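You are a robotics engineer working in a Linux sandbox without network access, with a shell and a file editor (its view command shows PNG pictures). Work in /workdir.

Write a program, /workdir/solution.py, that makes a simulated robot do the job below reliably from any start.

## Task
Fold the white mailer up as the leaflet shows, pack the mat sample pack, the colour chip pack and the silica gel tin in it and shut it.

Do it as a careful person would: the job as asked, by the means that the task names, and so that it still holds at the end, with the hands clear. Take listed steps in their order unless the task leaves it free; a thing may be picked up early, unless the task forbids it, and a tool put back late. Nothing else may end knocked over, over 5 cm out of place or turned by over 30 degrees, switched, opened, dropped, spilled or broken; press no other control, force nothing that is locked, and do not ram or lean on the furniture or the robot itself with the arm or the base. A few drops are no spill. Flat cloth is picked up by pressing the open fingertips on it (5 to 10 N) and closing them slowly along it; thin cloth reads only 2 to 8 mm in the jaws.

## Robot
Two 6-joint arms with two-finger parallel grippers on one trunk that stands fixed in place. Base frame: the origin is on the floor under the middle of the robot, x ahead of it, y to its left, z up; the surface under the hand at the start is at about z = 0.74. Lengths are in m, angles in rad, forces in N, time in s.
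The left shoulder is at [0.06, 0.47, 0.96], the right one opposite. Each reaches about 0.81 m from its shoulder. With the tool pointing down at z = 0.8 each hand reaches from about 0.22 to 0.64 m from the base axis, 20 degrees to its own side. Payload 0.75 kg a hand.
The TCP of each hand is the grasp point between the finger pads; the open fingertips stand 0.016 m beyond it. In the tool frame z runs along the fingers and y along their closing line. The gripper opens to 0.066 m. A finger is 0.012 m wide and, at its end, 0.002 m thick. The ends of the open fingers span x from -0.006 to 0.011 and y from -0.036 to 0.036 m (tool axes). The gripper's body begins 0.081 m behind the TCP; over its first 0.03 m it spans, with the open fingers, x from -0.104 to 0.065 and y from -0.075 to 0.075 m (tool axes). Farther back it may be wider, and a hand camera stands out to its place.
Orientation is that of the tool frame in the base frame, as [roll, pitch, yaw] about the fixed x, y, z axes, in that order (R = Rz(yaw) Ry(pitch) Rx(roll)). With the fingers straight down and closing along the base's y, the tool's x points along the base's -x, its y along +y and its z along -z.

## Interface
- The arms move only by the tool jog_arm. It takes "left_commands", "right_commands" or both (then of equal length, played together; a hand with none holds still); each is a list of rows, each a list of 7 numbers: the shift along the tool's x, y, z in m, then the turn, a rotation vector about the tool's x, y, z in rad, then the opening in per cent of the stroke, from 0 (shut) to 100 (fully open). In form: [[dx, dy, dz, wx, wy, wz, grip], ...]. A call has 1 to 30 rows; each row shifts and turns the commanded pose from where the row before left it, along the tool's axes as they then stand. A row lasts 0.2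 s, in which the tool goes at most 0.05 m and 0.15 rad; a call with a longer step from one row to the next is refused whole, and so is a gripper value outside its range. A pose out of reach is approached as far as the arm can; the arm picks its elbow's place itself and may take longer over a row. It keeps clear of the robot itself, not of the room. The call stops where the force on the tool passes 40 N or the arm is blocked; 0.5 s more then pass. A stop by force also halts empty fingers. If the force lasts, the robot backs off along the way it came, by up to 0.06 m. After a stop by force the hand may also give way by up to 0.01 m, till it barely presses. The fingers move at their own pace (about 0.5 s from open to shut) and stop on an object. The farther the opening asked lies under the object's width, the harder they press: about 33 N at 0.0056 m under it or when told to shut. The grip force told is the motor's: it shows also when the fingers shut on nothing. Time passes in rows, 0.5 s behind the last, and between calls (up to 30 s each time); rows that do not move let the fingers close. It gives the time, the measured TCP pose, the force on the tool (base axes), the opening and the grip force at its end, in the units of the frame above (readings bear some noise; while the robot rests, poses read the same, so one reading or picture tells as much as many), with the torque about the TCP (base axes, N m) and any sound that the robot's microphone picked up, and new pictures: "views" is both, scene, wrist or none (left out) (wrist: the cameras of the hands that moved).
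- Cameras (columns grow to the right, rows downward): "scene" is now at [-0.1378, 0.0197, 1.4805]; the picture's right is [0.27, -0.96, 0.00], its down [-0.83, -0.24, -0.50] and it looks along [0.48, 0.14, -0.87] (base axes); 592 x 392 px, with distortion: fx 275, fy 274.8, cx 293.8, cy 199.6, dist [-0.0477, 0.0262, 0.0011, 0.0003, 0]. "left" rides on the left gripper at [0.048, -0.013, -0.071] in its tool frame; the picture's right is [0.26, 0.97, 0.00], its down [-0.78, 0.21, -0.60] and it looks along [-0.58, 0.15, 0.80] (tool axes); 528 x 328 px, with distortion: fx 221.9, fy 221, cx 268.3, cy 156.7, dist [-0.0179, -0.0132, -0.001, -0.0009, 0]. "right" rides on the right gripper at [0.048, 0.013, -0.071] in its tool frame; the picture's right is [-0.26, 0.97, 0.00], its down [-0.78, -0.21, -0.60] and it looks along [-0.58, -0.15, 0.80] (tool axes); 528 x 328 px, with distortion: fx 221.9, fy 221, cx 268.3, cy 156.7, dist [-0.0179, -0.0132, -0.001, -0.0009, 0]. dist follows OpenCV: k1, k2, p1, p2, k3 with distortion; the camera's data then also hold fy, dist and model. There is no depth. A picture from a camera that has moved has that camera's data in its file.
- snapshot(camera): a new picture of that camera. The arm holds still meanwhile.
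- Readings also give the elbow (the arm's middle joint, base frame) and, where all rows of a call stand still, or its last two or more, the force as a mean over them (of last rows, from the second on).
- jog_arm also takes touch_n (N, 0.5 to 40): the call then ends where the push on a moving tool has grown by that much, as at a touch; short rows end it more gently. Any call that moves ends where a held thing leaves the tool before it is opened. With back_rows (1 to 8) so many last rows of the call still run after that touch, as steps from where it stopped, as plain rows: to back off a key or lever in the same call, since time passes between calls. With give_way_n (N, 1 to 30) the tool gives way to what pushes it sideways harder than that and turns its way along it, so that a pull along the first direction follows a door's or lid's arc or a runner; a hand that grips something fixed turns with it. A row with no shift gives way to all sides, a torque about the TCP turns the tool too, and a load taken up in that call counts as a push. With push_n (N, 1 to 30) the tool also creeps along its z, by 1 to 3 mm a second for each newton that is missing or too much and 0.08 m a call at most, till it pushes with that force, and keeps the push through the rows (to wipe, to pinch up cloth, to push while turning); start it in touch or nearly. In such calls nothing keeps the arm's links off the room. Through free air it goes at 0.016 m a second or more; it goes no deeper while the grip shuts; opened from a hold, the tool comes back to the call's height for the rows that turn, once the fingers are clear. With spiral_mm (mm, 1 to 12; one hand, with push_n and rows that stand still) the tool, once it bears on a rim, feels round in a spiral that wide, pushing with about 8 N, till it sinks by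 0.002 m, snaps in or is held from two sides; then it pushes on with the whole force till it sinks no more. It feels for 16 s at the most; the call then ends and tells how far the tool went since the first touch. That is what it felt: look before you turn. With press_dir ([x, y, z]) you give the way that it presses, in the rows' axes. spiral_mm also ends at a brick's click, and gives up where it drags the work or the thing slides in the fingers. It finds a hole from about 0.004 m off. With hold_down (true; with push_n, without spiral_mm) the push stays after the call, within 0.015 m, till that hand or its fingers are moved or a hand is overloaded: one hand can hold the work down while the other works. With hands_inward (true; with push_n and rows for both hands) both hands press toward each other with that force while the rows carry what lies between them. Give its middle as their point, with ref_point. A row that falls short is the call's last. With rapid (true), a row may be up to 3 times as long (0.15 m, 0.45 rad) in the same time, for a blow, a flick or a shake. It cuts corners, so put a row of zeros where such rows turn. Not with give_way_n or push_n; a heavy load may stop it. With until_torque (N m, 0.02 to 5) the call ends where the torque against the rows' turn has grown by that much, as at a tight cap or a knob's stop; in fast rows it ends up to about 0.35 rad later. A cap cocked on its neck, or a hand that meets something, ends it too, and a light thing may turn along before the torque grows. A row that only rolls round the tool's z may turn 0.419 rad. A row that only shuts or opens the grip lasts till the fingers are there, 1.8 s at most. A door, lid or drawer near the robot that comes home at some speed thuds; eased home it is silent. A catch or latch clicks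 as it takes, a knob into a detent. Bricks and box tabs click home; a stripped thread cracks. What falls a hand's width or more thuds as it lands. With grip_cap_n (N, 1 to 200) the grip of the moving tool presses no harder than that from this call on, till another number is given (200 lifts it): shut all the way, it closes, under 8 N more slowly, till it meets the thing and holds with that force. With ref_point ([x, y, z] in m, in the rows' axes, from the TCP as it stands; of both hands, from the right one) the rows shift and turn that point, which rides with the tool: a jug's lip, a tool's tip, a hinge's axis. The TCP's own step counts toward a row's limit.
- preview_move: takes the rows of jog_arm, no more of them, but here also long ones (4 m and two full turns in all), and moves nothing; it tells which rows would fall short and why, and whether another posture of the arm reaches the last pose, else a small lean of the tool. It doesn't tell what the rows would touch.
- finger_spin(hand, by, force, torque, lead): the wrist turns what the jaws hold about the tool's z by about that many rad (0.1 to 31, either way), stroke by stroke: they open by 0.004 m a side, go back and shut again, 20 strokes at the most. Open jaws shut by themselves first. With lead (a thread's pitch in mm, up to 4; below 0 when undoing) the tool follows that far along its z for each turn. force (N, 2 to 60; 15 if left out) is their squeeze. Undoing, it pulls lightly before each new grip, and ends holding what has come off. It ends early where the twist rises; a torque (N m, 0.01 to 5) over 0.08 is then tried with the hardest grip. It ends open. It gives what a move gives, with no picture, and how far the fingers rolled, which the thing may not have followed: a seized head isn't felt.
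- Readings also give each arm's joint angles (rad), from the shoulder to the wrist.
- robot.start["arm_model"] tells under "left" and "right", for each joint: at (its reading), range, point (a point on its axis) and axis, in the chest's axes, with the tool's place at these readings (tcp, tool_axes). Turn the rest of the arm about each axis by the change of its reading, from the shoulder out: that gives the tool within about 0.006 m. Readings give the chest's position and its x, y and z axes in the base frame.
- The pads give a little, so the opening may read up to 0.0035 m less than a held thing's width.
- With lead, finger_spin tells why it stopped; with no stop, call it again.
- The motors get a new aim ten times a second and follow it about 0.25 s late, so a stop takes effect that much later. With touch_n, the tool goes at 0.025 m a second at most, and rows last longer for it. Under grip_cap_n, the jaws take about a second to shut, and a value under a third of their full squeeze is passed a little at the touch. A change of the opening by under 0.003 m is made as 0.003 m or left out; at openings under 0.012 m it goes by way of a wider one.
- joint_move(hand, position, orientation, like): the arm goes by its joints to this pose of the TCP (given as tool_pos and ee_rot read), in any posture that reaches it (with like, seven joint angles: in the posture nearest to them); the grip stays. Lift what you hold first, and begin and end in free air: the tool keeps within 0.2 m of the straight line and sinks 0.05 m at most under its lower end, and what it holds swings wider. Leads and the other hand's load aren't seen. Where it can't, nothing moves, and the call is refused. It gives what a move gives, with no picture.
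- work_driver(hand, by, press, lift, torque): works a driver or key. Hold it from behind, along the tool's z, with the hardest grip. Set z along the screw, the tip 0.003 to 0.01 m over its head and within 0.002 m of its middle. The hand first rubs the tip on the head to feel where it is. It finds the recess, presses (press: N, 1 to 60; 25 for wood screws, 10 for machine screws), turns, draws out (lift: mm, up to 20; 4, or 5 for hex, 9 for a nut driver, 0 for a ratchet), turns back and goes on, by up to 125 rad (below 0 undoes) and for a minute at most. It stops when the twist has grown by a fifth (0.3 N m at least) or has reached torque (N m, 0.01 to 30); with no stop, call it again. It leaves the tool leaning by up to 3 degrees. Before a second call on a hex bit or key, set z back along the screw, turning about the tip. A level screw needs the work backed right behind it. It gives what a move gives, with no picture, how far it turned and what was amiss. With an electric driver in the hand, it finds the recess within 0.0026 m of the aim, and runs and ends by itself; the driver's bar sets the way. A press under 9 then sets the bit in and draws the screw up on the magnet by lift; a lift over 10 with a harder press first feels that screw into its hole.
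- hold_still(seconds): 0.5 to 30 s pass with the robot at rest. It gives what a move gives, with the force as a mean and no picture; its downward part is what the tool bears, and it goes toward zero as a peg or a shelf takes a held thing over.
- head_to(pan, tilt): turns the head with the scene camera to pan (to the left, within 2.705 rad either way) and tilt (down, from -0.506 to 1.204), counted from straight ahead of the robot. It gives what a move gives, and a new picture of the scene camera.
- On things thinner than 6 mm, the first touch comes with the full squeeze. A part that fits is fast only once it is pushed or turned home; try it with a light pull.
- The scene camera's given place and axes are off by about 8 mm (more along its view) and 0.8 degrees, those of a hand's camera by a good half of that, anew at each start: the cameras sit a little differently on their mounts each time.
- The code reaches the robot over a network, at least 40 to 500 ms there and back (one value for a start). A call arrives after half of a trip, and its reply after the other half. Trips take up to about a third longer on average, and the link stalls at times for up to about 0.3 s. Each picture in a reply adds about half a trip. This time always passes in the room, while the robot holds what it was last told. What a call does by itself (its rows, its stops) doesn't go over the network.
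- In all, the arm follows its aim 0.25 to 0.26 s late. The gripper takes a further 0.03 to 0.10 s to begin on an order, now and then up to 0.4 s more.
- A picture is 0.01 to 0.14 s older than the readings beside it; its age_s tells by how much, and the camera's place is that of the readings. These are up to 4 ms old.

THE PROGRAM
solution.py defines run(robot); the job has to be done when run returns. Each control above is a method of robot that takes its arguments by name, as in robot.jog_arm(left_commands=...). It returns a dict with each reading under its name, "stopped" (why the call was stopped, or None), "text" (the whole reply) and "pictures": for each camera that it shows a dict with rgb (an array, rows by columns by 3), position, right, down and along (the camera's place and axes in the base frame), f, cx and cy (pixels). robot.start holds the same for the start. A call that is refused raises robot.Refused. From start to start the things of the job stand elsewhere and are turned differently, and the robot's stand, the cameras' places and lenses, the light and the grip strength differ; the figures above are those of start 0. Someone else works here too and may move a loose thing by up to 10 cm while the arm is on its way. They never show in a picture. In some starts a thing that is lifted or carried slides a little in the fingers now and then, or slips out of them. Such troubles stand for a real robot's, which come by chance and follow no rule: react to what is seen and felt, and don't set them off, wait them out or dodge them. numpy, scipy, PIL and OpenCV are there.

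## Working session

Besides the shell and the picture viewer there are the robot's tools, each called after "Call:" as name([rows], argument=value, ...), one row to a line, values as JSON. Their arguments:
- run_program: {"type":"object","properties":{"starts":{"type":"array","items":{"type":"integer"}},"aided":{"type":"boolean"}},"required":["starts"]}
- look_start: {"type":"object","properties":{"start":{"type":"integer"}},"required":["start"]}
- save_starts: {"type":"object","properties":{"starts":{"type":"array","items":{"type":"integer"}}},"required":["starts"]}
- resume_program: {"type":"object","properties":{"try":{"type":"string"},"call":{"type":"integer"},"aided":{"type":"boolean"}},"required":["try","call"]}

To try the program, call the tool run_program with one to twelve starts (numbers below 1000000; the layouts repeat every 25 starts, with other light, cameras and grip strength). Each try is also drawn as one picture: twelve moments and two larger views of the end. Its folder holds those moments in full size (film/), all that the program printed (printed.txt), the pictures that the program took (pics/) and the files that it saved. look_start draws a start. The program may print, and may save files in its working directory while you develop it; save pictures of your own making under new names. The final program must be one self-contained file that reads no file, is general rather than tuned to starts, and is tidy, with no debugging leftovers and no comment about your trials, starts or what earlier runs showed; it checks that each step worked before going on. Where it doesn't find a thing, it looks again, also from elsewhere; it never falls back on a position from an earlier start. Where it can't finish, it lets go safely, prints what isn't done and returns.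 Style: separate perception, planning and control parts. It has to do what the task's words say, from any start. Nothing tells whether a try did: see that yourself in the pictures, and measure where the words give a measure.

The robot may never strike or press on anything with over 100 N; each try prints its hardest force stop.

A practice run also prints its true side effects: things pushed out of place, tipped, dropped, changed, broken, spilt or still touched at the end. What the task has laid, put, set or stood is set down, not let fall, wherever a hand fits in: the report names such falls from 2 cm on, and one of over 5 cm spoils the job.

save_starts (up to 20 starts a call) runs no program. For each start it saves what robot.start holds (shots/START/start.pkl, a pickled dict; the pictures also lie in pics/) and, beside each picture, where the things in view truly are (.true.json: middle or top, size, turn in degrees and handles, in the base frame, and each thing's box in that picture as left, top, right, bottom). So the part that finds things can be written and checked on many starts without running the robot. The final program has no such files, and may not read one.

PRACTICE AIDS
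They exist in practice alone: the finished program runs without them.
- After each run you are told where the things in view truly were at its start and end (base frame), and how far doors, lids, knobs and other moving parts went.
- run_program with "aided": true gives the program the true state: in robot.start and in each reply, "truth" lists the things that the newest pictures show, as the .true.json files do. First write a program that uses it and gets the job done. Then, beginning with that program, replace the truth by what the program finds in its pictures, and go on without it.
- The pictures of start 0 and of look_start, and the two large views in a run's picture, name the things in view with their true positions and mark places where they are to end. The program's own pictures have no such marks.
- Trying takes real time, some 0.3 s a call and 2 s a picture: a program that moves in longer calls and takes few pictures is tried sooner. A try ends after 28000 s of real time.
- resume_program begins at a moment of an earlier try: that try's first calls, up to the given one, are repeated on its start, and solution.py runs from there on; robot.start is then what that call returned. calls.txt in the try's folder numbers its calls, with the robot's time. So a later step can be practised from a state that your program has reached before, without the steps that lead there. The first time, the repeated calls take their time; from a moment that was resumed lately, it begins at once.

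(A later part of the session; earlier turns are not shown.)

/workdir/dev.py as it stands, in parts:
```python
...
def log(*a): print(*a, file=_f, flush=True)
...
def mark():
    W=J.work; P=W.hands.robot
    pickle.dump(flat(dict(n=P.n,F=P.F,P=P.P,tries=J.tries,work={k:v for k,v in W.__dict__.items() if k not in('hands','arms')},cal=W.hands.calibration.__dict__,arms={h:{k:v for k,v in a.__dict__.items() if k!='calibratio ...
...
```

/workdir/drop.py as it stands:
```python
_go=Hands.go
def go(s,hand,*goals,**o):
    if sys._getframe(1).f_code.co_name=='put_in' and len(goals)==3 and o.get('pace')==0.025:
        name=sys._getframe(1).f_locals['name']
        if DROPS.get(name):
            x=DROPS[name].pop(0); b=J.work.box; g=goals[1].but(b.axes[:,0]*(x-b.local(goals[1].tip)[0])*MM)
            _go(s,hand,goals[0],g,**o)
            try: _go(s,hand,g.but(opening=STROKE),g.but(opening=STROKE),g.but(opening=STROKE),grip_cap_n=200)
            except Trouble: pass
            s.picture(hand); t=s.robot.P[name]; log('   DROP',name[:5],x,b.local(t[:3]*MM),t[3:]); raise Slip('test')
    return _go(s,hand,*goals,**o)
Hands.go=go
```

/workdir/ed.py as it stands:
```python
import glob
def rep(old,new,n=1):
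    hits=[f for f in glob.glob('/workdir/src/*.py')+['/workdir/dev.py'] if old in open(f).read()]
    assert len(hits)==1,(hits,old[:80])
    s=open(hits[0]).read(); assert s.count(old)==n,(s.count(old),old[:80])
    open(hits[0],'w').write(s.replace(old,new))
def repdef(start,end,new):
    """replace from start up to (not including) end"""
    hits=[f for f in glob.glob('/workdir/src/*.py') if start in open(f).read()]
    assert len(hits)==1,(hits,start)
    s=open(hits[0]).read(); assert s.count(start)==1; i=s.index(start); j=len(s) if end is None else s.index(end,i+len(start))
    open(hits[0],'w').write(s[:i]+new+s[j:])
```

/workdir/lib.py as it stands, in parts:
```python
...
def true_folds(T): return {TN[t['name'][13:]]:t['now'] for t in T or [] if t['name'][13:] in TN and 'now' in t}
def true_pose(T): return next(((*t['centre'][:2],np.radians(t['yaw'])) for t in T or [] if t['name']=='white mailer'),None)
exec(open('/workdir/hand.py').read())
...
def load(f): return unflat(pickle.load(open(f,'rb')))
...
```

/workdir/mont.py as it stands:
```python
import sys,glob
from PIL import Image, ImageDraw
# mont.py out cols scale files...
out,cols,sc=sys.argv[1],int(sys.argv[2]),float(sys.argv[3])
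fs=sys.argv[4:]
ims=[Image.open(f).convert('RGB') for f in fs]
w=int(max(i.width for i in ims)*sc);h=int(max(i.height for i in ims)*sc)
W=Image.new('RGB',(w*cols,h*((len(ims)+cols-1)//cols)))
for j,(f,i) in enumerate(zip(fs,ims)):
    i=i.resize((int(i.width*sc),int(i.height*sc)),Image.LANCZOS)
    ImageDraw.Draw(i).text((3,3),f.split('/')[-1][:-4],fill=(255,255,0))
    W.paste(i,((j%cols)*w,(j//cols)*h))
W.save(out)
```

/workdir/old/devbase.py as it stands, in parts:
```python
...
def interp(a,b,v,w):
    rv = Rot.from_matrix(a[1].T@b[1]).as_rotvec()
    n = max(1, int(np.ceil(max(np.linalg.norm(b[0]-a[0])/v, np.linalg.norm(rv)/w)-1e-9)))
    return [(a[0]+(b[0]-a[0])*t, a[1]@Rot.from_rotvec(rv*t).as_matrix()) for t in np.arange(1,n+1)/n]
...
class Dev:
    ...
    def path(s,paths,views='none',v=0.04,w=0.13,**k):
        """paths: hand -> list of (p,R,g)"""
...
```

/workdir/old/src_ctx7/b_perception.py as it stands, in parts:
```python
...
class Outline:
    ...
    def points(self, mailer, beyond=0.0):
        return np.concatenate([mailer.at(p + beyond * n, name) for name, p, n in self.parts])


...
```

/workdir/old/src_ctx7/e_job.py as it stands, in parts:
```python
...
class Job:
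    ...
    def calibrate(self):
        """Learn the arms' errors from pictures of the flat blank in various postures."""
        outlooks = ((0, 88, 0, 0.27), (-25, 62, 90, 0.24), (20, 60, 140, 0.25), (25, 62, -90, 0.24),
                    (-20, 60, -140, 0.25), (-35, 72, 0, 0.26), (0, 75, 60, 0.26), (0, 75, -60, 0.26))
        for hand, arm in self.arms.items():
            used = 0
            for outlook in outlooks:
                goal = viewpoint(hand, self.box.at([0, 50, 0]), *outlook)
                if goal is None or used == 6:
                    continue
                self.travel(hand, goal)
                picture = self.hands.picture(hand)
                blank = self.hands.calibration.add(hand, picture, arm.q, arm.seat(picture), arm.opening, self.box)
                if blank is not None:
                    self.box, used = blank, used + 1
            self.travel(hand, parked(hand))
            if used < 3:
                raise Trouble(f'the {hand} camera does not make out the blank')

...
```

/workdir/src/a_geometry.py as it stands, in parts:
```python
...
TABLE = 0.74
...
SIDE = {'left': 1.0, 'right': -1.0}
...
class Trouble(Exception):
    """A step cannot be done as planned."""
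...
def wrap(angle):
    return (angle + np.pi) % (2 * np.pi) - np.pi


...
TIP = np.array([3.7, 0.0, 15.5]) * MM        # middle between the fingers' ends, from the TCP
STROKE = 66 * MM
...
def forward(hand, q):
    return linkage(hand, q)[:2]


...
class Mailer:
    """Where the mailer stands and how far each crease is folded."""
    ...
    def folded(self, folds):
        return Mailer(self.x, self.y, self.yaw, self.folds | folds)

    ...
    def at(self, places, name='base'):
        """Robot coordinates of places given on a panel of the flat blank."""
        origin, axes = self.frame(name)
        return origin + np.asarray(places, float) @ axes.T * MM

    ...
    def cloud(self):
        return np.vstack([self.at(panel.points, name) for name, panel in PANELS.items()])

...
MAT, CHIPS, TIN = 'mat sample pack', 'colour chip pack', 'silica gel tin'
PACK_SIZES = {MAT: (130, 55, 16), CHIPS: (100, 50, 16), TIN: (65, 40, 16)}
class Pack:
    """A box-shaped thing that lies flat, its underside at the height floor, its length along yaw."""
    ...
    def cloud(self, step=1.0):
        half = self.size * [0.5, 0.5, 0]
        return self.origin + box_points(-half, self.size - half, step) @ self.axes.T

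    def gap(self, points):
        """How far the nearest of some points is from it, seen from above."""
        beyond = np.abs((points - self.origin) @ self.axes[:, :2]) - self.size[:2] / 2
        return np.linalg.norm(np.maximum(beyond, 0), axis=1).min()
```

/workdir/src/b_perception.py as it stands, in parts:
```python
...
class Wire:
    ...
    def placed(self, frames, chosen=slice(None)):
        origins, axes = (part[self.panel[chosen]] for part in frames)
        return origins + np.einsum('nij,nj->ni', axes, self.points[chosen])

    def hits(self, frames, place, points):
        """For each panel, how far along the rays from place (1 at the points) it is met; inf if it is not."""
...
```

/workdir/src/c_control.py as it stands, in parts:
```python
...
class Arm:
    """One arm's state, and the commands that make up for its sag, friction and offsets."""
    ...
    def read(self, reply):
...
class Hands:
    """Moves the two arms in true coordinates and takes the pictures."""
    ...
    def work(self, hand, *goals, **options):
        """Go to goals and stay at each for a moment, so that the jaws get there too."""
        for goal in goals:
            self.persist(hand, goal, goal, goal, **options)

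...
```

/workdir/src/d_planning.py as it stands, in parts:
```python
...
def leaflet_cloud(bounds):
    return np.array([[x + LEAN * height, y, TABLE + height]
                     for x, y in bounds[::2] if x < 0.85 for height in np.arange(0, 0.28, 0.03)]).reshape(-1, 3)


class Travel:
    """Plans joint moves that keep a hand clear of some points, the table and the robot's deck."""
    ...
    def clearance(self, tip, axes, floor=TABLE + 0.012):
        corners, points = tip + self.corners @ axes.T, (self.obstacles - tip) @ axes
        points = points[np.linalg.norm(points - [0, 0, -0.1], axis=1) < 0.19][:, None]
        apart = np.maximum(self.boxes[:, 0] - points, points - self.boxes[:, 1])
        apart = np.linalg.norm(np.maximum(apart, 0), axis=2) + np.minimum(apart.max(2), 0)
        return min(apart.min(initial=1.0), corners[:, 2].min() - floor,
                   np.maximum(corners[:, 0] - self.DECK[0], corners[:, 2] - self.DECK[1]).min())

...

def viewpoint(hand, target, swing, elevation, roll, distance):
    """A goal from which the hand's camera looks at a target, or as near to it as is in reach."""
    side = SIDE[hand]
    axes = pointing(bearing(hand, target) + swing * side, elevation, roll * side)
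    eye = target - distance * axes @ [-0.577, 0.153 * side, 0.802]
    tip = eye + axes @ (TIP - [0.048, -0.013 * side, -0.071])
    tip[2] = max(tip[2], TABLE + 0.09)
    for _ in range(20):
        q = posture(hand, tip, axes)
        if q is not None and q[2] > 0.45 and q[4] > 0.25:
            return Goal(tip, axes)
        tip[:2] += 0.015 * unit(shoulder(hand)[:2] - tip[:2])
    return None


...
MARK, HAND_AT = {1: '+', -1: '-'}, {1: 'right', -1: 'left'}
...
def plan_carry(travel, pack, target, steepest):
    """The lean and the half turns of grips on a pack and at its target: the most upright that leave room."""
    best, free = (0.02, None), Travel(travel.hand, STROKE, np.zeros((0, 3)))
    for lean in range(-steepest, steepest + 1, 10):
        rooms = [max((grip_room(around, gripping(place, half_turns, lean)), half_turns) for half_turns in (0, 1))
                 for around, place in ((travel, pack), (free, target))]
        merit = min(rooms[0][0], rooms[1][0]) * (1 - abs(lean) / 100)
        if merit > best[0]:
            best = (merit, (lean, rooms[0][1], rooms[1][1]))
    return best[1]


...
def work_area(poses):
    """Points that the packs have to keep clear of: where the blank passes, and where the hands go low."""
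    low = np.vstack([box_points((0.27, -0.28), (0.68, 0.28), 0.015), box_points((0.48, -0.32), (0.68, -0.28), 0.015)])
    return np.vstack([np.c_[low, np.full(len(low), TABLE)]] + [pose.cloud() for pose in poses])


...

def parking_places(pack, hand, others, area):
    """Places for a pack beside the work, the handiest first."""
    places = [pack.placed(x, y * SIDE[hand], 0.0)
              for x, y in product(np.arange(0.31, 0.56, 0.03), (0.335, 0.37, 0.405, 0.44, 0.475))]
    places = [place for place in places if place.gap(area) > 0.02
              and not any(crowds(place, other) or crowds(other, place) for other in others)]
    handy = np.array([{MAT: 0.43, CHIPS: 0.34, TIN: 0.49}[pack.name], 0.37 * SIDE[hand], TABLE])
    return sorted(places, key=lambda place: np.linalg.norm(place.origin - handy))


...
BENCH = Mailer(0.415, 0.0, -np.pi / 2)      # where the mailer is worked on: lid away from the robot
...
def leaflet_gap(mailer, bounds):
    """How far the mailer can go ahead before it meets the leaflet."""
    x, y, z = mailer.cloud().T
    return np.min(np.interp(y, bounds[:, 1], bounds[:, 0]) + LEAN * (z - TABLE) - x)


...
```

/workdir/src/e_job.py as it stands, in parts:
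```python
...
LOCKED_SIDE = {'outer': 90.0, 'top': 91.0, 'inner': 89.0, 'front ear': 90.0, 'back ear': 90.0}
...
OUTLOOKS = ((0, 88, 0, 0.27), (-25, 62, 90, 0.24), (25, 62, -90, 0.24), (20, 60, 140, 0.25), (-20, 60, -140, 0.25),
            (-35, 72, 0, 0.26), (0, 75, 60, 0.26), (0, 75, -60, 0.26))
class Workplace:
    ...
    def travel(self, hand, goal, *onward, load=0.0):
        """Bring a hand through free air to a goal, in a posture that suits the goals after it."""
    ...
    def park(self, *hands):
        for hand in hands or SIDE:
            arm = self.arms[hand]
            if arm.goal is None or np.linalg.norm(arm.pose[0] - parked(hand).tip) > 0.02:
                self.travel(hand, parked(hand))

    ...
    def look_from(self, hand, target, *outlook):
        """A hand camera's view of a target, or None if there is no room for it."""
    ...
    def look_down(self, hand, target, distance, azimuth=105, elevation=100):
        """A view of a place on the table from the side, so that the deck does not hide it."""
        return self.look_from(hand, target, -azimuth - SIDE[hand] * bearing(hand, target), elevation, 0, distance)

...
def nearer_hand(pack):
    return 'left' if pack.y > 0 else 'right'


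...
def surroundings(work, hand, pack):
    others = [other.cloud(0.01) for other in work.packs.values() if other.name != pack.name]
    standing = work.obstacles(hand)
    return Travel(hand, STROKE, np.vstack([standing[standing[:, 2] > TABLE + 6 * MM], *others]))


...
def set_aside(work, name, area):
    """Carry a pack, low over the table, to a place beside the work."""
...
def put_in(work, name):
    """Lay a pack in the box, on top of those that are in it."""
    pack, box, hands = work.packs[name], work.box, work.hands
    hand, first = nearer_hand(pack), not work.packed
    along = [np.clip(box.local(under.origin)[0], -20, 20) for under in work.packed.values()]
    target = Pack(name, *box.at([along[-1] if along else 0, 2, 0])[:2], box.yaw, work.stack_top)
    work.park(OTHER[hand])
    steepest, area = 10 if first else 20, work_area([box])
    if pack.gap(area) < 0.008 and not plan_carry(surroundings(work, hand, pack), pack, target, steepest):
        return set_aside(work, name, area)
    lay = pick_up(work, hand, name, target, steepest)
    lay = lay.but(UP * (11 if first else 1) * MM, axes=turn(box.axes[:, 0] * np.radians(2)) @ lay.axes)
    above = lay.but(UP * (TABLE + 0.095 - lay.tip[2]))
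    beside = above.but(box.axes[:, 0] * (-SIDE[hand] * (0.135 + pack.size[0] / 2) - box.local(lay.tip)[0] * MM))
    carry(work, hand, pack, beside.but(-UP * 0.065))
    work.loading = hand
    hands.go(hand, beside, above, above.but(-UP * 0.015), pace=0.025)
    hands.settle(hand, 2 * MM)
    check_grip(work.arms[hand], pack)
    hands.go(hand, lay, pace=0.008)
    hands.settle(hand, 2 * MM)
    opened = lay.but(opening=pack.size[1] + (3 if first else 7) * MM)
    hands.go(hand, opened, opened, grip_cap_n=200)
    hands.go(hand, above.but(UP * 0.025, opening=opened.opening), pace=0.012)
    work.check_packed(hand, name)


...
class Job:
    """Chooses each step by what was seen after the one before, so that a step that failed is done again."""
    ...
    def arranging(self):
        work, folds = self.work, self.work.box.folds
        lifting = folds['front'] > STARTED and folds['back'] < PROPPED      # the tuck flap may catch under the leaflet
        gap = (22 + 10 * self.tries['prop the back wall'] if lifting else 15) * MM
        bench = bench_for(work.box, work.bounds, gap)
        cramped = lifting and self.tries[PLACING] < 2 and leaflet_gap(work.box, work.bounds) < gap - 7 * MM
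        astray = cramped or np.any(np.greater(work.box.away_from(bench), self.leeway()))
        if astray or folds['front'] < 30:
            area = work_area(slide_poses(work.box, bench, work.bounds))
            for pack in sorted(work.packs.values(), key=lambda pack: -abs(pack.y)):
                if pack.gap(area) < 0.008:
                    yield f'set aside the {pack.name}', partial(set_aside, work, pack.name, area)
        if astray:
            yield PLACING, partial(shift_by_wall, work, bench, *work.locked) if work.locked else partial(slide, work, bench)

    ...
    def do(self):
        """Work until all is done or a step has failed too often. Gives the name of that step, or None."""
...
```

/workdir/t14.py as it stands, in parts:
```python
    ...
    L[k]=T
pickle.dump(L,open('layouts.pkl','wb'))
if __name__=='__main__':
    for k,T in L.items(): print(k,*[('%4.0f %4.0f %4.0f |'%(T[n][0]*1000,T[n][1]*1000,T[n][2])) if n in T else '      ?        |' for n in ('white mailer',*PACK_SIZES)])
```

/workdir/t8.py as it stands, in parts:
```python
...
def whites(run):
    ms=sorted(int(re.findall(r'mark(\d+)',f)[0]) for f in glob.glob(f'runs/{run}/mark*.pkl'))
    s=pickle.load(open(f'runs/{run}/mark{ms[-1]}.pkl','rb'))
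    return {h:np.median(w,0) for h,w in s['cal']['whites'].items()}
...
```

```bash
cd /workdir && wc dry.py mont.py search.py drop.py && cat dry.py | cut -c1-260
```

```text
   66   346  4043 dry.py
   13    38   564 mont.py
   88   361  5042 search.py
   12    30   662 drop.py
  179   775 10311 total
# dry run of solution.py's exp with a perfect robot: python dry.py
import os,sys,pickle; os.makedirs('/tmp/dry',exist_ok=True); os.chdir('/tmp/dry')
G={}; exec(compile(open('/workdir/solution.py').read(),'solution.py','exec'),G); exec(open('/workdir/hand.py').read(),G); np=G['np']
class Fake:
    class Refused(Exception): pass
    def __init__(s): s.d=pickle.load(open('/workdir/shots/7/start.pkl','rb')); s.d['text']=''; s.start=s.d
    def __getattr__(s,n): return lambda **k: dict(s.d,pictures={} if n in('jog_arm','joint_move') else s.d['pictures'])
H=G['Hands']; om=H.move; A=G['Arm']; oro=A.row_to; trace=[]; JOB=[]
oi=G['Job'].__init__
def init(s,r): oi(s,r); JOB.append(s)
G['Job'].__init__=init
Go=G['Goal']; ob=Go.but; Go.shape=None
def but(s,*a,**k):
    g=ob(s,*a,**k)
    if np.linalg.norm(g.tip-s.tip)<0.0005 or 'push' in k: g.shape=s.shape
    return g
Go.but=but
oa=G['Stroke'].add
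def add(s,shape,*a,**k): oa(s,shape,*a,**k); s.goals[-1].shape=shape
G['Stroke'].add=add
obt=G['between']
def between(a,b,t):
    g=obt(a,b,t)
    if b.shape is not None: g.shape=b.shape if a.shape is None else b.shape.folded({k:a.shape.folds[k]*(1-t)+v*t for k,v in b.shape.folds.items()})
    return g
G['between']=between
def row_to(s,g): trace.append((s.hand,g,s.solve(g))); return oro(s,g)
A.row_to=row_to
def move(s,paths,*a,**k):
    trace.clear(); cur={h:x.goal for h,x in s.arms.items()}; om(s,paths,*a,**k)
    T={h:[t for t in trace if t[0]==h] for h in paths}; n=len(next(iter(T.values()))); W={}; last=None
    for i in list(range(0,n,2))+[n-1]:
        for h in T: cur[h]=T[h][i][1]
        last=next((cur[h].shape for h in T if cur[h].shape is not None),last and last.folded({k:min(v,max(JOB[0].box.folds[k],0.6*v)) for k,v in last.folds.items()}) if False else None)
        shape=last or JOB[0].box
        for h in cur:
            if cur[h] is None: continue
            for key,d in G['clearance'](h,cur[h],shape).items():
                if not (key[0] in('tip','fing') and cur[h].opening==0 and abs(abs(shape.local(cur[h].tip)[0])-94)<3) and d<{'tip':-3,'fing':1}.get(key[0],6) and d<W.get((h[0],)+key,(99,))[0]: W[(h[0],)+key]=(round(d),i)
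        d,kk=G['hand_gap'](cur['left'],cur['right'])
        if d<15 and d<W.get(('gap',),(99,))[0]: W['gap',]=(d,i)
    q=np.array([t[2] for t in trace]); room=min(np.min(q-G['Q_MIN']),np.min(G['Q_MAX']-q),np.abs(q[:,4]).min())
    if W or room<0.09:
        f=sys._getframe(1); f=f.f_back if f.f_code.co_name=='go' else f
        print(f' call {s.robot.n} {f.f_code.co_name}:{f.f_lineno} n{n} room {room:.2f}',' '.join(f"{'/'.join(k)}:{d}@{i}" for k,(d,i) in sorted(W.items(),key=lambda t:t[1])[:7]))
H.move=move
osw=H.jump
def swing(s,h,goal,onward):
    a=s.arms[h]; q0=a.aim if a.goal is not None else None; osw(s,h,goal,onward)
    if q0 is None: return
    W={}; q1=a.aim; o=s.arms[G['OTHER'][h]].goal
    for i,t in enumerate(np.linspace(0,1,14)):
        p,R=G['forward'](h,q0+t*(q1-q0)); g=Go(p+R@G['TIP'],R,a.goal.opening)
        for key,d in G['clearance'](h,g,JOB[0].box).items():
            if d<20 and d<W.get(key,(99,))[0]: W[key]=(round(d),i)
        if o is not None:
            d,kk=G['hand_gap'](*((g,o) if h=='left' else (o,g)))
            if d<35 and d<W.get(('gap',),(99,))[0]: W['gap',]=(d,i)
    if W: f=sys._getframe(2); print(f' JUMP {s.robot.n} {h} {f.f_code.co_name}:{f.f_lineno}',' '.join(f"{'/'.join(k)}:{d}@{i}" for k,(d,i) in sorted(W.items(),key=lambda t:t[1])[:5]))
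H.jump=swing
A.joints=property(lambda s:s.aim if s.aim is not None else s.q)
A.pose=property(lambda s:(s.goal.tip,s.goal.axes) if s.goal else (np.zeros(3),np.eye(3)))
orr=A.read
def read(s,r): orr(s,r); s.torque=np.zeros(3); s.opening=0.0615 if s.goal and 0.0575<s.goal.opening<0.0595 else s.goal.opening if s.goal else 0.066
A.read=read
G['DRY']=True; G['see']=lambda *a:None; G['Job'].sight=lambda s,h:None; G['err']=lambda J,h:''; G['log']=lambda *a: print(*a) if len(sys.argv)>1 or 'Trace' in str(a) or 'rror' in str(a) or 'Trouble' in str(a) else None; G['run'](Fake())
```

```bash
cd /workdir && cat > mc.py <<'E'
# kinematic Monte-Carlo of arranging and packing: python mc.py first last
from lib import *
import os,re,io,contextlib
L=pickle.load(open('layouts.pkl','rb')); BN={}
if os.path.exists('bounds.pkl'): BN=pickle.load(open('bounds.pkl','rb'))
else:
    for d in sorted(glob.glob('runs/11[378]_*')):
        ms=sorted(int(re.findall(r'mark(\d+)',f)[0]) for f in glob.glob(d+'/mark*.pkl'))
        BN[int(d.split('start')[1])%25]=pickle.load(open(f'{d}/mark{ms[1]}.pkl','rb'))['work']['bounds']
    pickle.dump(BN,open('bounds.pkl','wb'))
START=pickle.load(open('shots/7/start.pkl','rb')); START['text']=''
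def layout(seed):
    r=np.random.default_rng(seed)
    while True:
        k=r.integers(25); T=L[k]; sh=r.uniform(-.03,.03,2); b=BN[k]+[sh[0],0]; m=T['white mailer']
        box=Mailer(m[0]+sh[0]+r.uniform(-.025,.025),m[1]+sh[1]+r.uniform(-.04,.04),wrap(np.radians(m[2]+r.uniform(-25,25))))
        P={n:Pack(n,*(np.array(T[n][:2])+sh+r.uniform(-.045,.045,2)),r.uniform(0,np.pi)) for n in PACK_SIZES}
        if leaflet_gap(box,b)<.005 or box.x<.25: continue
        if any(p.gap(box.cloud())<.012 or p.x<.22 or p.x>.65 or abs(p.y)>.53 or any(o is not p and p.gap(o.cloud(.01))<.02 for o in P.values()) or np.min(np.interp(p.cloud()[:,1],b[:,1],b[:,0])-p.cloud()[:,0])<.01 for p in P.values()): continue
        return k,box,P,b
class Fake:
    class Refused(Exception): pass
    start=START
    def __getattr__(s,n): return lambda **k: dict(text='',stopped=None,pictures=START['pictures'])
class S: pass
def pose(a):
    if a.goal: return a.goal.tip,a.goal.axes
    t,R=forward(a.hand,a.q); return t+R@TIP,R
Arm.pose=property(pose); Arm.joints=property(lambda a:a.aim if a.aim is not None else a.q)
def note(kind,gap):
    if gap<S.hits.get((S.step,kind),1): S.hits[S.step,kind]=gap
def watch(hand,tip,axes,opening):
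    T=Travel(hand,opening,np.zeros((0,3))); lf=Travel(hand,opening,leaflet_cloud(S.work.bounds)); lf.DECK=(-9,0)
    if (g:=T.clearance(tip,axes,0))<-.004: note('deck',g)
    if (g:=lf.clearance(tip,axes,0))<0: note('leaflet',g)
    for n,p in S.P.items():
        if n not in S.step and n not in S.work.packed:
            T=Travel(hand,opening,p.cloud(.01)); T.DECK=(-9,0)
            if (g:=T.clearance(tip,axes,0))<-.003: note(n[:3],g)
_row=Arm.row_to
def row_to(a,g):
    r=_row(a,g); a.opening=g.opening
    for n in S.P:
        if n in S.step and g.opening==0 and S.holding: a.opening=S.P[n].size[1]-.001
    S.count+=1
    if S.count%3==0: watch(a.hand,g.tip,g.axes,a.opening)
    return r
Arm.row_to=row_to
_jump=Hands.jump
def jump(s,h,g,b):
    q0=s.arms[h].joints; _jump(s,h,g,b); q1=s.arms[h].aim
    for t in np.linspace(0,1,8):
        p,R=forward(h,q0+t*(q1-q0)); watch(h,p+R@TIP,R,s.arms[h].opening)
Hands.jump=jump; Hands.look=lambda s,h:True
def measure_pack(view,pack,box): S.P[pack.name]=pack; return pack
def bare(view,points,box,pack): b=S.work.bounds; return np.all(np.abs(points[:,1])<.53) and np.all(points[:,0]<np.interp(points[:,1],b[:,1],b[:,0]))
def calibrate(W,count):
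    W.park(); W.calibrated+=1
    for h in SIDE:
        n=sum(bool(W.look_from(h,W.box.at([0,50,0]),*o)) for o in OUTLOOKS[:5]); W.park(h)
        if n<3: note('outlooks',n*.001)
Workplace.calibrate=calibrate
def survey(W,*shapes): W.lost=False; W.park()
Workplace.survey=survey
def look_at_pack(W,h,n): W.packs[n]=S.P[n]
Workplace.look_at_pack=look_at_pack
def seek_pack(W,n):
    p=S.P[n]; h=nearer_hand(p); W.park()
    if not any(W.look_down(h,np.maximum(p.origin,[.3,-1,0]),.24,*o) for o in ((105,100),(60,80),(10,85))): raise Trouble('no look')
    W.packs[n]=p
Workplace.seek_pack=seek_pack
def check_packed(W,h,n): W.packed[n]=Pack(n,W.box.x,W.box.y,W.box.yaw,W.stack_top); W.loading=None
Workplace.check_packed=check_packed
_pd=plan_drag
def plan_drag(t,p): r=_pd(t,p); S.way=r and r[1]; return r
_drag=drag
def drag(W,n):
    S.holding=False; S.log.append('drag'); _drag(W,n); p=S.P[n]
    for t in np.linspace(0,1,5):
        q=p.placed(*(p.origin+t*S.way)[:2],p.yaw)
        for o in S.P.values():
            if o is not p and o.name not in W.packed and q.gap(o.cloud(.005))<=0: note('drags into '+o.name[:3],0)
        if q.gap(W.box.cloud())<=0: note('drags into blank',0)
    S.P[n]=q
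_ps=plan_slide
def plan_slide(poses):
    r=_ps(poses)
    for p in r[2]:
        if leaflet_gap(p,S.work.bounds)<0: note('blank-leaflet',leaflet_gap(p,S.work.bounds))
        for o in S.P.values():
            if o.gap(p.cloud())<=0: note('blank-'+o.name[:3],0)
    return r
def folding(J):
    W=J.work
    def fold():
        f={n+MARK[s]:v for s in (1,-1) for n,v in LOCKED_SIDE.items()}|dict(front=90,back=90,lid=-35); W.box=BENCH.folded(f); W.locked={1,-1}
    if not W.locked: yield 'fold',fold
Job.folding=folding; Job.shutting=lambda J:iter(())
_att=Job.attempt
def attempt(J,name,step):
    S.step=name; S.holding=True; S.log.append(name.replace('the ','').replace('set aside','as')[:8]); o=io.StringIO()
    with contextlib.redirect_stdout(o): _att(J,name,step)
    if o.getvalue(): S.log.append('!'+o.getvalue().split(':',1)[1].strip()[:60]); S.bad=True
Job.attempt=attempt
def one(seed,verbose=False):
    k,box,P,b=layout(seed); J=Job(Fake()); W=S.work=J.work; W.box,W.packs,W.bounds=box,dict(P),b
    S.P,S.hits,S.log,S.count,S.bad=dict(P),{},[],0,False
    end=J.do()
    if end or S.bad or S.hits or verbose:
        lg=[x for i,x in enumerate(S.log) if S.log[:i].count(x)<3]
        print(seed,'FAIL' if end else 'ok',f'L{k}',*[f'({t.x*1000:.0f},{t.y*1000:.0f},{np.degrees(t.yaw):.0f})' for t in (box,*P.values())],*(lg if end or S.bad or verbose else []),{f'{a[:13]}/{b}':round(v*1000) for (a,b),v in S.hits.items()},flush=True)
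    return J
if __name__=='__main__':
    for seed in (range(int(sys.argv[1]),int(sys.argv[2])) if len(sys.argv)==3 else map(int,sys.argv[2:])): one(seed,sys.argv[1]=='v')
    print('done')
E
time python mc.py v 0 1 2>&1 | tail -8
```

```text
    ~~~~^^
  File "/workdir/src/e_job.py", line 332, in set_aside
    if bare(work.overview, place.cloud(0.01), work.box, pack)]
       ~~~~^^^^^^^^^^^^^^^^^^^^^^^^^^^^^^^^^^^^^^^^^^^^^^^^^^
  File "/workdir/src/b_perception.py", line 140, in bare
    free = np.max([view.wood, view.hidden, silhouette(view, mailer, [pack], 3)], 0)
                   ^^^^^^^^^
AttributeError: 'NoneType' object has no attribute 'wood'
real	0m2.144s
user	0m2.213s
sys	0m0.120s
```

```bash
cd /workdir && sed -i "s/^from lib import \*/exec(open('lib.py').read())/" mc.py && time python mc.py v 0 1 2>&1 | tail -8; (timeout 500 python mc.py 2 60 > o1.txt 2>&1 & timeout 500 python mc.py 60 120 > o2.txt 2>&1; wait); cut -c1-330 o1.txt o2.txt
```

```text
0 ok L23 (266,-12,-91) (533,-403,160) (315,294,103) (510,197,61) calibrat as colou as silic slide ma calibrat fold pack mat pack col pack sil {}
1 ok L11 (392,-8,-143) (413,-341,99) (323,249,97) (555,310,55) calibrat as mat s as silic as colou slide ma calibrat fold pack mat pack col pack sil {}
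done
2 ok L20 (255,21,-71) (435,-298,49) (328,344,27) (418,255,76) {'slide the mai/blank-leaflet': -22}
3 ok L20 (275,-20,-85) (457,-290,132) (275,328,93) (414,247,133) {'slide the mai/blank-leaflet': -26}
4 FAIL L23 (287,-21,-87) (550,-327,120) (224,341,89) (507,264,63) calibrat as mat s as silic slide ma calibrat fold pack mat pack col !the colour chip pack cannot be gripped where it lies. find mai pack col !the colour chip pack cannot be gripped where it lies. find mai pack col !the colour chip pack cannot be gripped where it l
18 ok L9 (299,-47,-92) (434,-306,142) (385,353,24) (523,202,109) {'slide the mai/blank-leaflet': -19}
21 FAIL L19 (322,107,-88) (463,-221,79) (222,345,85) (489,337,77) calibrat as mat s slide ma calibrat fold pack mat pack col !the colour chip pack cannot be gripped where it lies. find mai pack col !the colour chip pack cannot be gripped where it lies. find mai pack col !the colour chip pack cannot be gripped where it lies. find
26 ok L2 (300,-116,-123) (434,-403,34) (433,279,51) (473,101,143) {'slide the mai/blank-leaflet': -1}
29 FAIL L23 (262,-52,-116) (530,-405,4) (242,340,111) (559,229,114) calibrat as silic slide ma calibrat fold pack mat pack col !the colour chip pack cannot be gripped where it lies. find mai pack col !the colour chip pack cannot be gripped where it lies. find mai pack col !the colour chip pack cannot be gripped where it lies. fi
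30 ok L2 (324,-122,-114) (382,-476,72) (429,241,116) (543,113,86) {'slide the mai/blank-leaflet': -2}
42 FAIL L18 (358,21,-96) (610,-300,86) (271,394,79) (461,344,56) calibrat as mat s slide ma calibrat fold pack mat pack col !the colour chip pack cannot be gripped where it lies. find mai pack col !the colour chip pack cannot be gripped where it lies. find mai pack col !the colour chip pack cannot be gripped where it lies. find 
43 ok L2 (290,-121,-129) (356,-427,91) (395,284,75) (462,158,13) {'slide the mai/blank-leaflet': -10}
46 FAIL L23 (288,40,-92) (568,-412,47) (245,341,81) (497,216,24) calibrat as silic slide ma calibrat fold pack mat pack col !the colour chip pack cannot be gripped where it lies. find mai pack col !the colour chip pack cannot be gripped where it lies. find mai pack col !the colour chip pack cannot be gripped where it lies. find 
51 ok L9 (294,-63,-113) (512,-326,76) (446,323,142) (520,191,73) {'slide the mai/blank-leaflet': -2}
55 ok L2 (305,-95,-141) (401,-439,139) (424,246,132) (533,166,31) {'slide the mai/blank-leaflet': -8}
56 ok L9 (301,-39,-112) (477,-316,106) (408,288,107) (568,173,153) {'slide the mai/blank-leaflet': -20}
done
64 FAIL L23 (291,-8,-89) (549,-369,149) (226,348,5) (517,155,153) calibrat as mat s as silic slide ma calibrat fold pack mat pack col !the colour chip pack cannot be gripped where it lies. find mai pack col !the colour chip pack cannot be gripped where it lies. find mai pack col !the colour chip pack cannot be gripped where it l
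71 FAIL L23 (281,-31,-115) (543,-406,107) (225,356,68) (500,225,164) calibrat as silic slide ma calibrat fold pack mat pack col !the colour chip pack cannot be gripped where it lies. find mai pack col !the colour chip pack cannot be gripped where it lies. find mai pack col !the colour chip pack cannot be gripped where it lies. f
73 ok L20 (299,-42,-105) (495,-321,152) (334,268,19) (420,229,21) {'slide the mai/blank-leaflet': -22}
76 ok L18 (319,17,-69) (595,-321,116) (239,329,96) (362,318,133) {'set aside the/drags into sil': 0, 'set aside the/drags into col': 0}
79 ok L22 (355,-130,-62) (474,-441,117) (461,216,90) (619,157,25) {'set aside the/col': -3}
83 FAIL L18 (315,-2,-107) (631,-296,67) (262,358,102) (406,297,95) calibrat as silic as mat s slide ma calibrat fold pack mat pack col !the colour chip pack cannot be gripped where it lies. find mai pack col !the colour chip pack cannot be gripped where it lies. find mai pack col !the colour chip pack cannot be gripped where it 
90 ok L9 (284,-18,-118) (466,-324,100) (481,313,156) (508,218,6) {'slide the mai/blank-leaflet': -4}
93 FAIL L23 (272,-12,-114) (584,-403,138) (226,354,180) (486,210,153) calibrat as silic slide ma calibrat fold pack mat pack col !the colour chip pack cannot be gripped where it lies. find mai pack col !the colour chip pack cannot be gripped where it lies. find mai pack col !the colour chip pack cannot be gripped where it lies. 
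103 FAIL L13 (305,131,-76) (379,-193,126) (257,501,133) (452,430,56) calibrat as mat s slide ma calibrat fold pack mat pack col !the colour chip pack cannot be gripped where it lies. find mai pack col !the colour chip pack cannot be gripped where it lies. find mai pack col !the colour chip pack cannot be gripped where it lies. f
114 FAIL L19 (320,58,-86) (469,-246,62) (231,335,9) (447,360,138) calibrat as mat s slide ma calibrat fold pack mat pack col !the colour chip pack cannot be gripped where it lies. find mai pack col !the colour chip pack cannot be gripped where it lies. find mai pack col !the colour chip pack cannot be gripped where it lies. find
118 FAIL L23 (285,3,-84) (590,-362,98) (238,324,47) (525,211,28) calibrat as mat s as silic slide ma calibrat fold pack mat pack col !the colour chip pack cannot be gripped where it lies. find mai pack col !the colour chip pack cannot be gripped where it lies. find mai pack col !the colour chip pack cannot be gripped where it li
done
real	0m11.015s
user	0m11.109s
sys	0m0.113s
```

```bash
cd /workdir && python - <<'E'
from ed import *
rep("""    steepest, area = 10 if first else 20, work_area([box])
    if pack.gap(area) < 0.008 and not plan_carry(surroundings(work, hand, pack), pack, target, steepest):
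        return set_aside(work, name, area)
""","""    steepest = 10 if first else 20
    if not plan_carry(surroundings(work, hand, pack), pack, target, steepest):
        if not plan_carry(open_air(hand), handiest(pack, hand), target, steepest):
            raise Trouble('the box stands awkwardly')
        return set_aside(work, name, work_area([box]))
""")
rep("""    best, free = (0.02, None), Travel(travel.hand, STROKE, np.zeros((0, 3)))
""","""    best, free = (0.02, None), open_air(travel.hand)
""")
rep("""def viewpoint(hand, target,""","""def open_air(hand):
    return Travel(hand, STROKE, np.zeros((0, 3)))


def viewpoint(hand, target,""")
rep("""def parking_places(pack, hand, others, area):""","""def handiest(pack, hand):
    \"\"\"The pack at the place beside the work where it is best kept.\"\"\"
    return pack.placed({MAT: 0.43, CHIPS: 0.34, TIN: 0.49}[pack.name], 0.37 * SIDE[hand], 0.0)


def parking_places(pack, hand, others, area):""")
rep("""    handy = np.array([{MAT: 0.43, CHIPS: 0.34, TIN: 0.49}[pack.name], 0.37 * SIDE[hand], TABLE])
    return sorted(places, key=lambda place: np.linalg.norm(place.origin - handy))
""","""    return sorted(places, key=lambda place: np.linalg.norm(place.origin - handiest(pack, hand).origin))
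""")
s=open('mc.py').read()
s=s.replace("wrap(np.radians(m[2]+r.uniform(-25,25))))","wrap(np.radians(m[2]+r.uniform(-25,25)*(7 if seed>=1000 and r.random()<.3 else 1))))")
s=s.replace("r.uniform(-.045,.045,2))","r.uniform(-.045,.045,2)*(2.2 if seed>=1000 else 1))")
s=s.replace("if leaflet_gap(p,S.work.bounds)<0: note","if leaflet_gap(p,S.work.bounds)<0 and p is not poses[-1] and leaflet_gap(poses[-1],S.work.bounds)>0: note")
s=s.replace("lg=[x for i,x in enumerate(S.log) if S.log[:i].count(x)<3]","lg=[x for i,x in enumerate(S.log) if S.log[:i].count(x)<2 and x[:4] not in('cali','find')]")
open('mc.py','w').write(s)
E
(timeout 570 python mc.py v 4 21 29 42 46 64 71 83 93 103 114 118 | grep -v "^[0-9]* ok.*{}" > o1.txt 2>&1; timeout 480 python mc.py 1000 1070 >> o1.txt 2>&1 ) & timeout 570 python mc.py 1100 1180 > o2.txt 2>&1; wait; cut -c1-360 o1.txt o2.txt
```

```text
4 FAIL L23 (287,-21,-87) (550,-327,120) (224,341,89) (507,264,63) as mat s as silic slide ma fold pack mat pack col drag !the colour chip pack is out of reach. pack col drag !the colour chip pack is out of reach. {}
21 FAIL L19 (322,107,-88) (463,-221,79) (222,345,85) (489,337,77) as mat s slide ma fold pack mat pack col drag !the colour chip pack is out of reach. pack col drag !the colour chip pack is out of reach. {}
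71 FAIL L23 (281,-31,-115) (543,-406,107) (225,356,68) (500,225,164) as silic slide ma fold pack mat pack col drag !the colour chip pack is out of reach. pack col drag !the colour chip pack is out of reach. {}
done
1000 FAIL L5 (259,30,153) (575,-268,155) (595,183,34) (460,345,50) as mat s as colou slide ma !the mailer lies out of reach. slide ma !the mailer lies out of reach. {}
1003 FAIL L9 (314,-85,15) (478,-386,62) (369,302,63) (480,94,56) as mat s as colou as silic slide ma !the mailer lies out of reach. slide ma !the mailer lies out of reach. {}
1008 FAIL L21 (312,123,30) (423,-357,53) (581,298,35) (453,519,97) as mat s as colou slide ma slide ma !the mailer lies out of reach. !the mailer lies out of reach. {}
1025 ok L18 (348,-36,-87) (533,-294,158) (235,399,89) (522,322,32) {'pack the colo/sil': -4}
1033 FAIL L20 (274,53,139) (484,-246,149) (340,375,135) (373,209,147) as mat s as silic slide ma !the mailer lies out of reach. slide ma !the mailer lies out of reach. {}
1037 FAIL L22 (339,-84,-65) (511,-441,52) (437,301,157) (625,39,108) as colou as silic drag !the silica gel tin is out of reach. as silic drag !the silica gel tin is out of reach. {}
1042 FAIL L18 (357,-18,-90) (636,-337,3) (220,433,161) (323,284,153) as mat s as silic slide ma fold pack mat pack col drag !the colour chip pack is out of reach. pack col drag !the colour chip pack is out of reach. {}
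1043 ok L4 (325,33,84) (554,-202,174) (515,325,20) (264,322,127) {'pack the colo/drags into sil': 0}
1047 FAIL L13 (312,100,172) (490,-291,53) (307,478,50) (463,430,126) as mat s slide ma !the mailer lies out of reach. slide ma !the mailer lies out of reach. {}
1048 FAIL L18 (356,1,-118) (623,-298,66) (236,275,131) (345,268,140) as mat s as colou drag !the colour chip pack is out of reach. as colou drag !the colour chip pack is out of reach. {}
1064 FAIL L20 (261,-58,-163) (445,-321,26) (364,373,130) (455,293,118) as mat s as silic slide ma !the mailer lies out of reach. slide ma !the mailer lies out of reach. {}
done
1104 ok L22 (348,-127,115) (537,-479,171) (501,296,108) (621,134,130) {'set aside the/col': -3}
1116 FAIL L23 (274,-56,163) (518,-366,32) (373,256,117) (464,280,100) as mat s as silic as colou slide ma !the mailer lies out of reach. slide ma !the mailer lies out of reach. {}
1135 FAIL L17 (302,159,7) (337,-245,15) (482,463,139) (645,326,93) as mat s slide ma !the mailer lies out of reach. slide ma !the mailer lies out of reach. {}
1154 FAIL L3 (360,176,83) (392,-358,107) (230,492,58) (568,318,174) as mat s slide ma slide ma fold pack mat pack col drag !the colour chip pack is out of reach. pack col drag !the colour chip pack is out of reach. {}
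1156 FAIL L6 (367,-21,-162) (310,-500,130) (231,327,93) (483,246,54) as silic slide ma fold pack mat pack col drag !the colour chip pack is out of reach. pack col drag !the colour chip pack is out of reach. {}
1167 FAIL L12 (396,-29,-11) (391,-313,79) (224,244,100) (367,318,167) as mat s slide ma fold pack mat pack col drag !the colour chip pack is out of reach. pack col drag !the colour chip pack is out of reach. {}
1171 FAIL L23 (279,-9,51) (584,-297,108) (343,336,178) (604,149,43) as mat s as silic drag as silic slide ma !the mailer lies out of reach. slide ma !the mailer lies out of reach. {}
done
```

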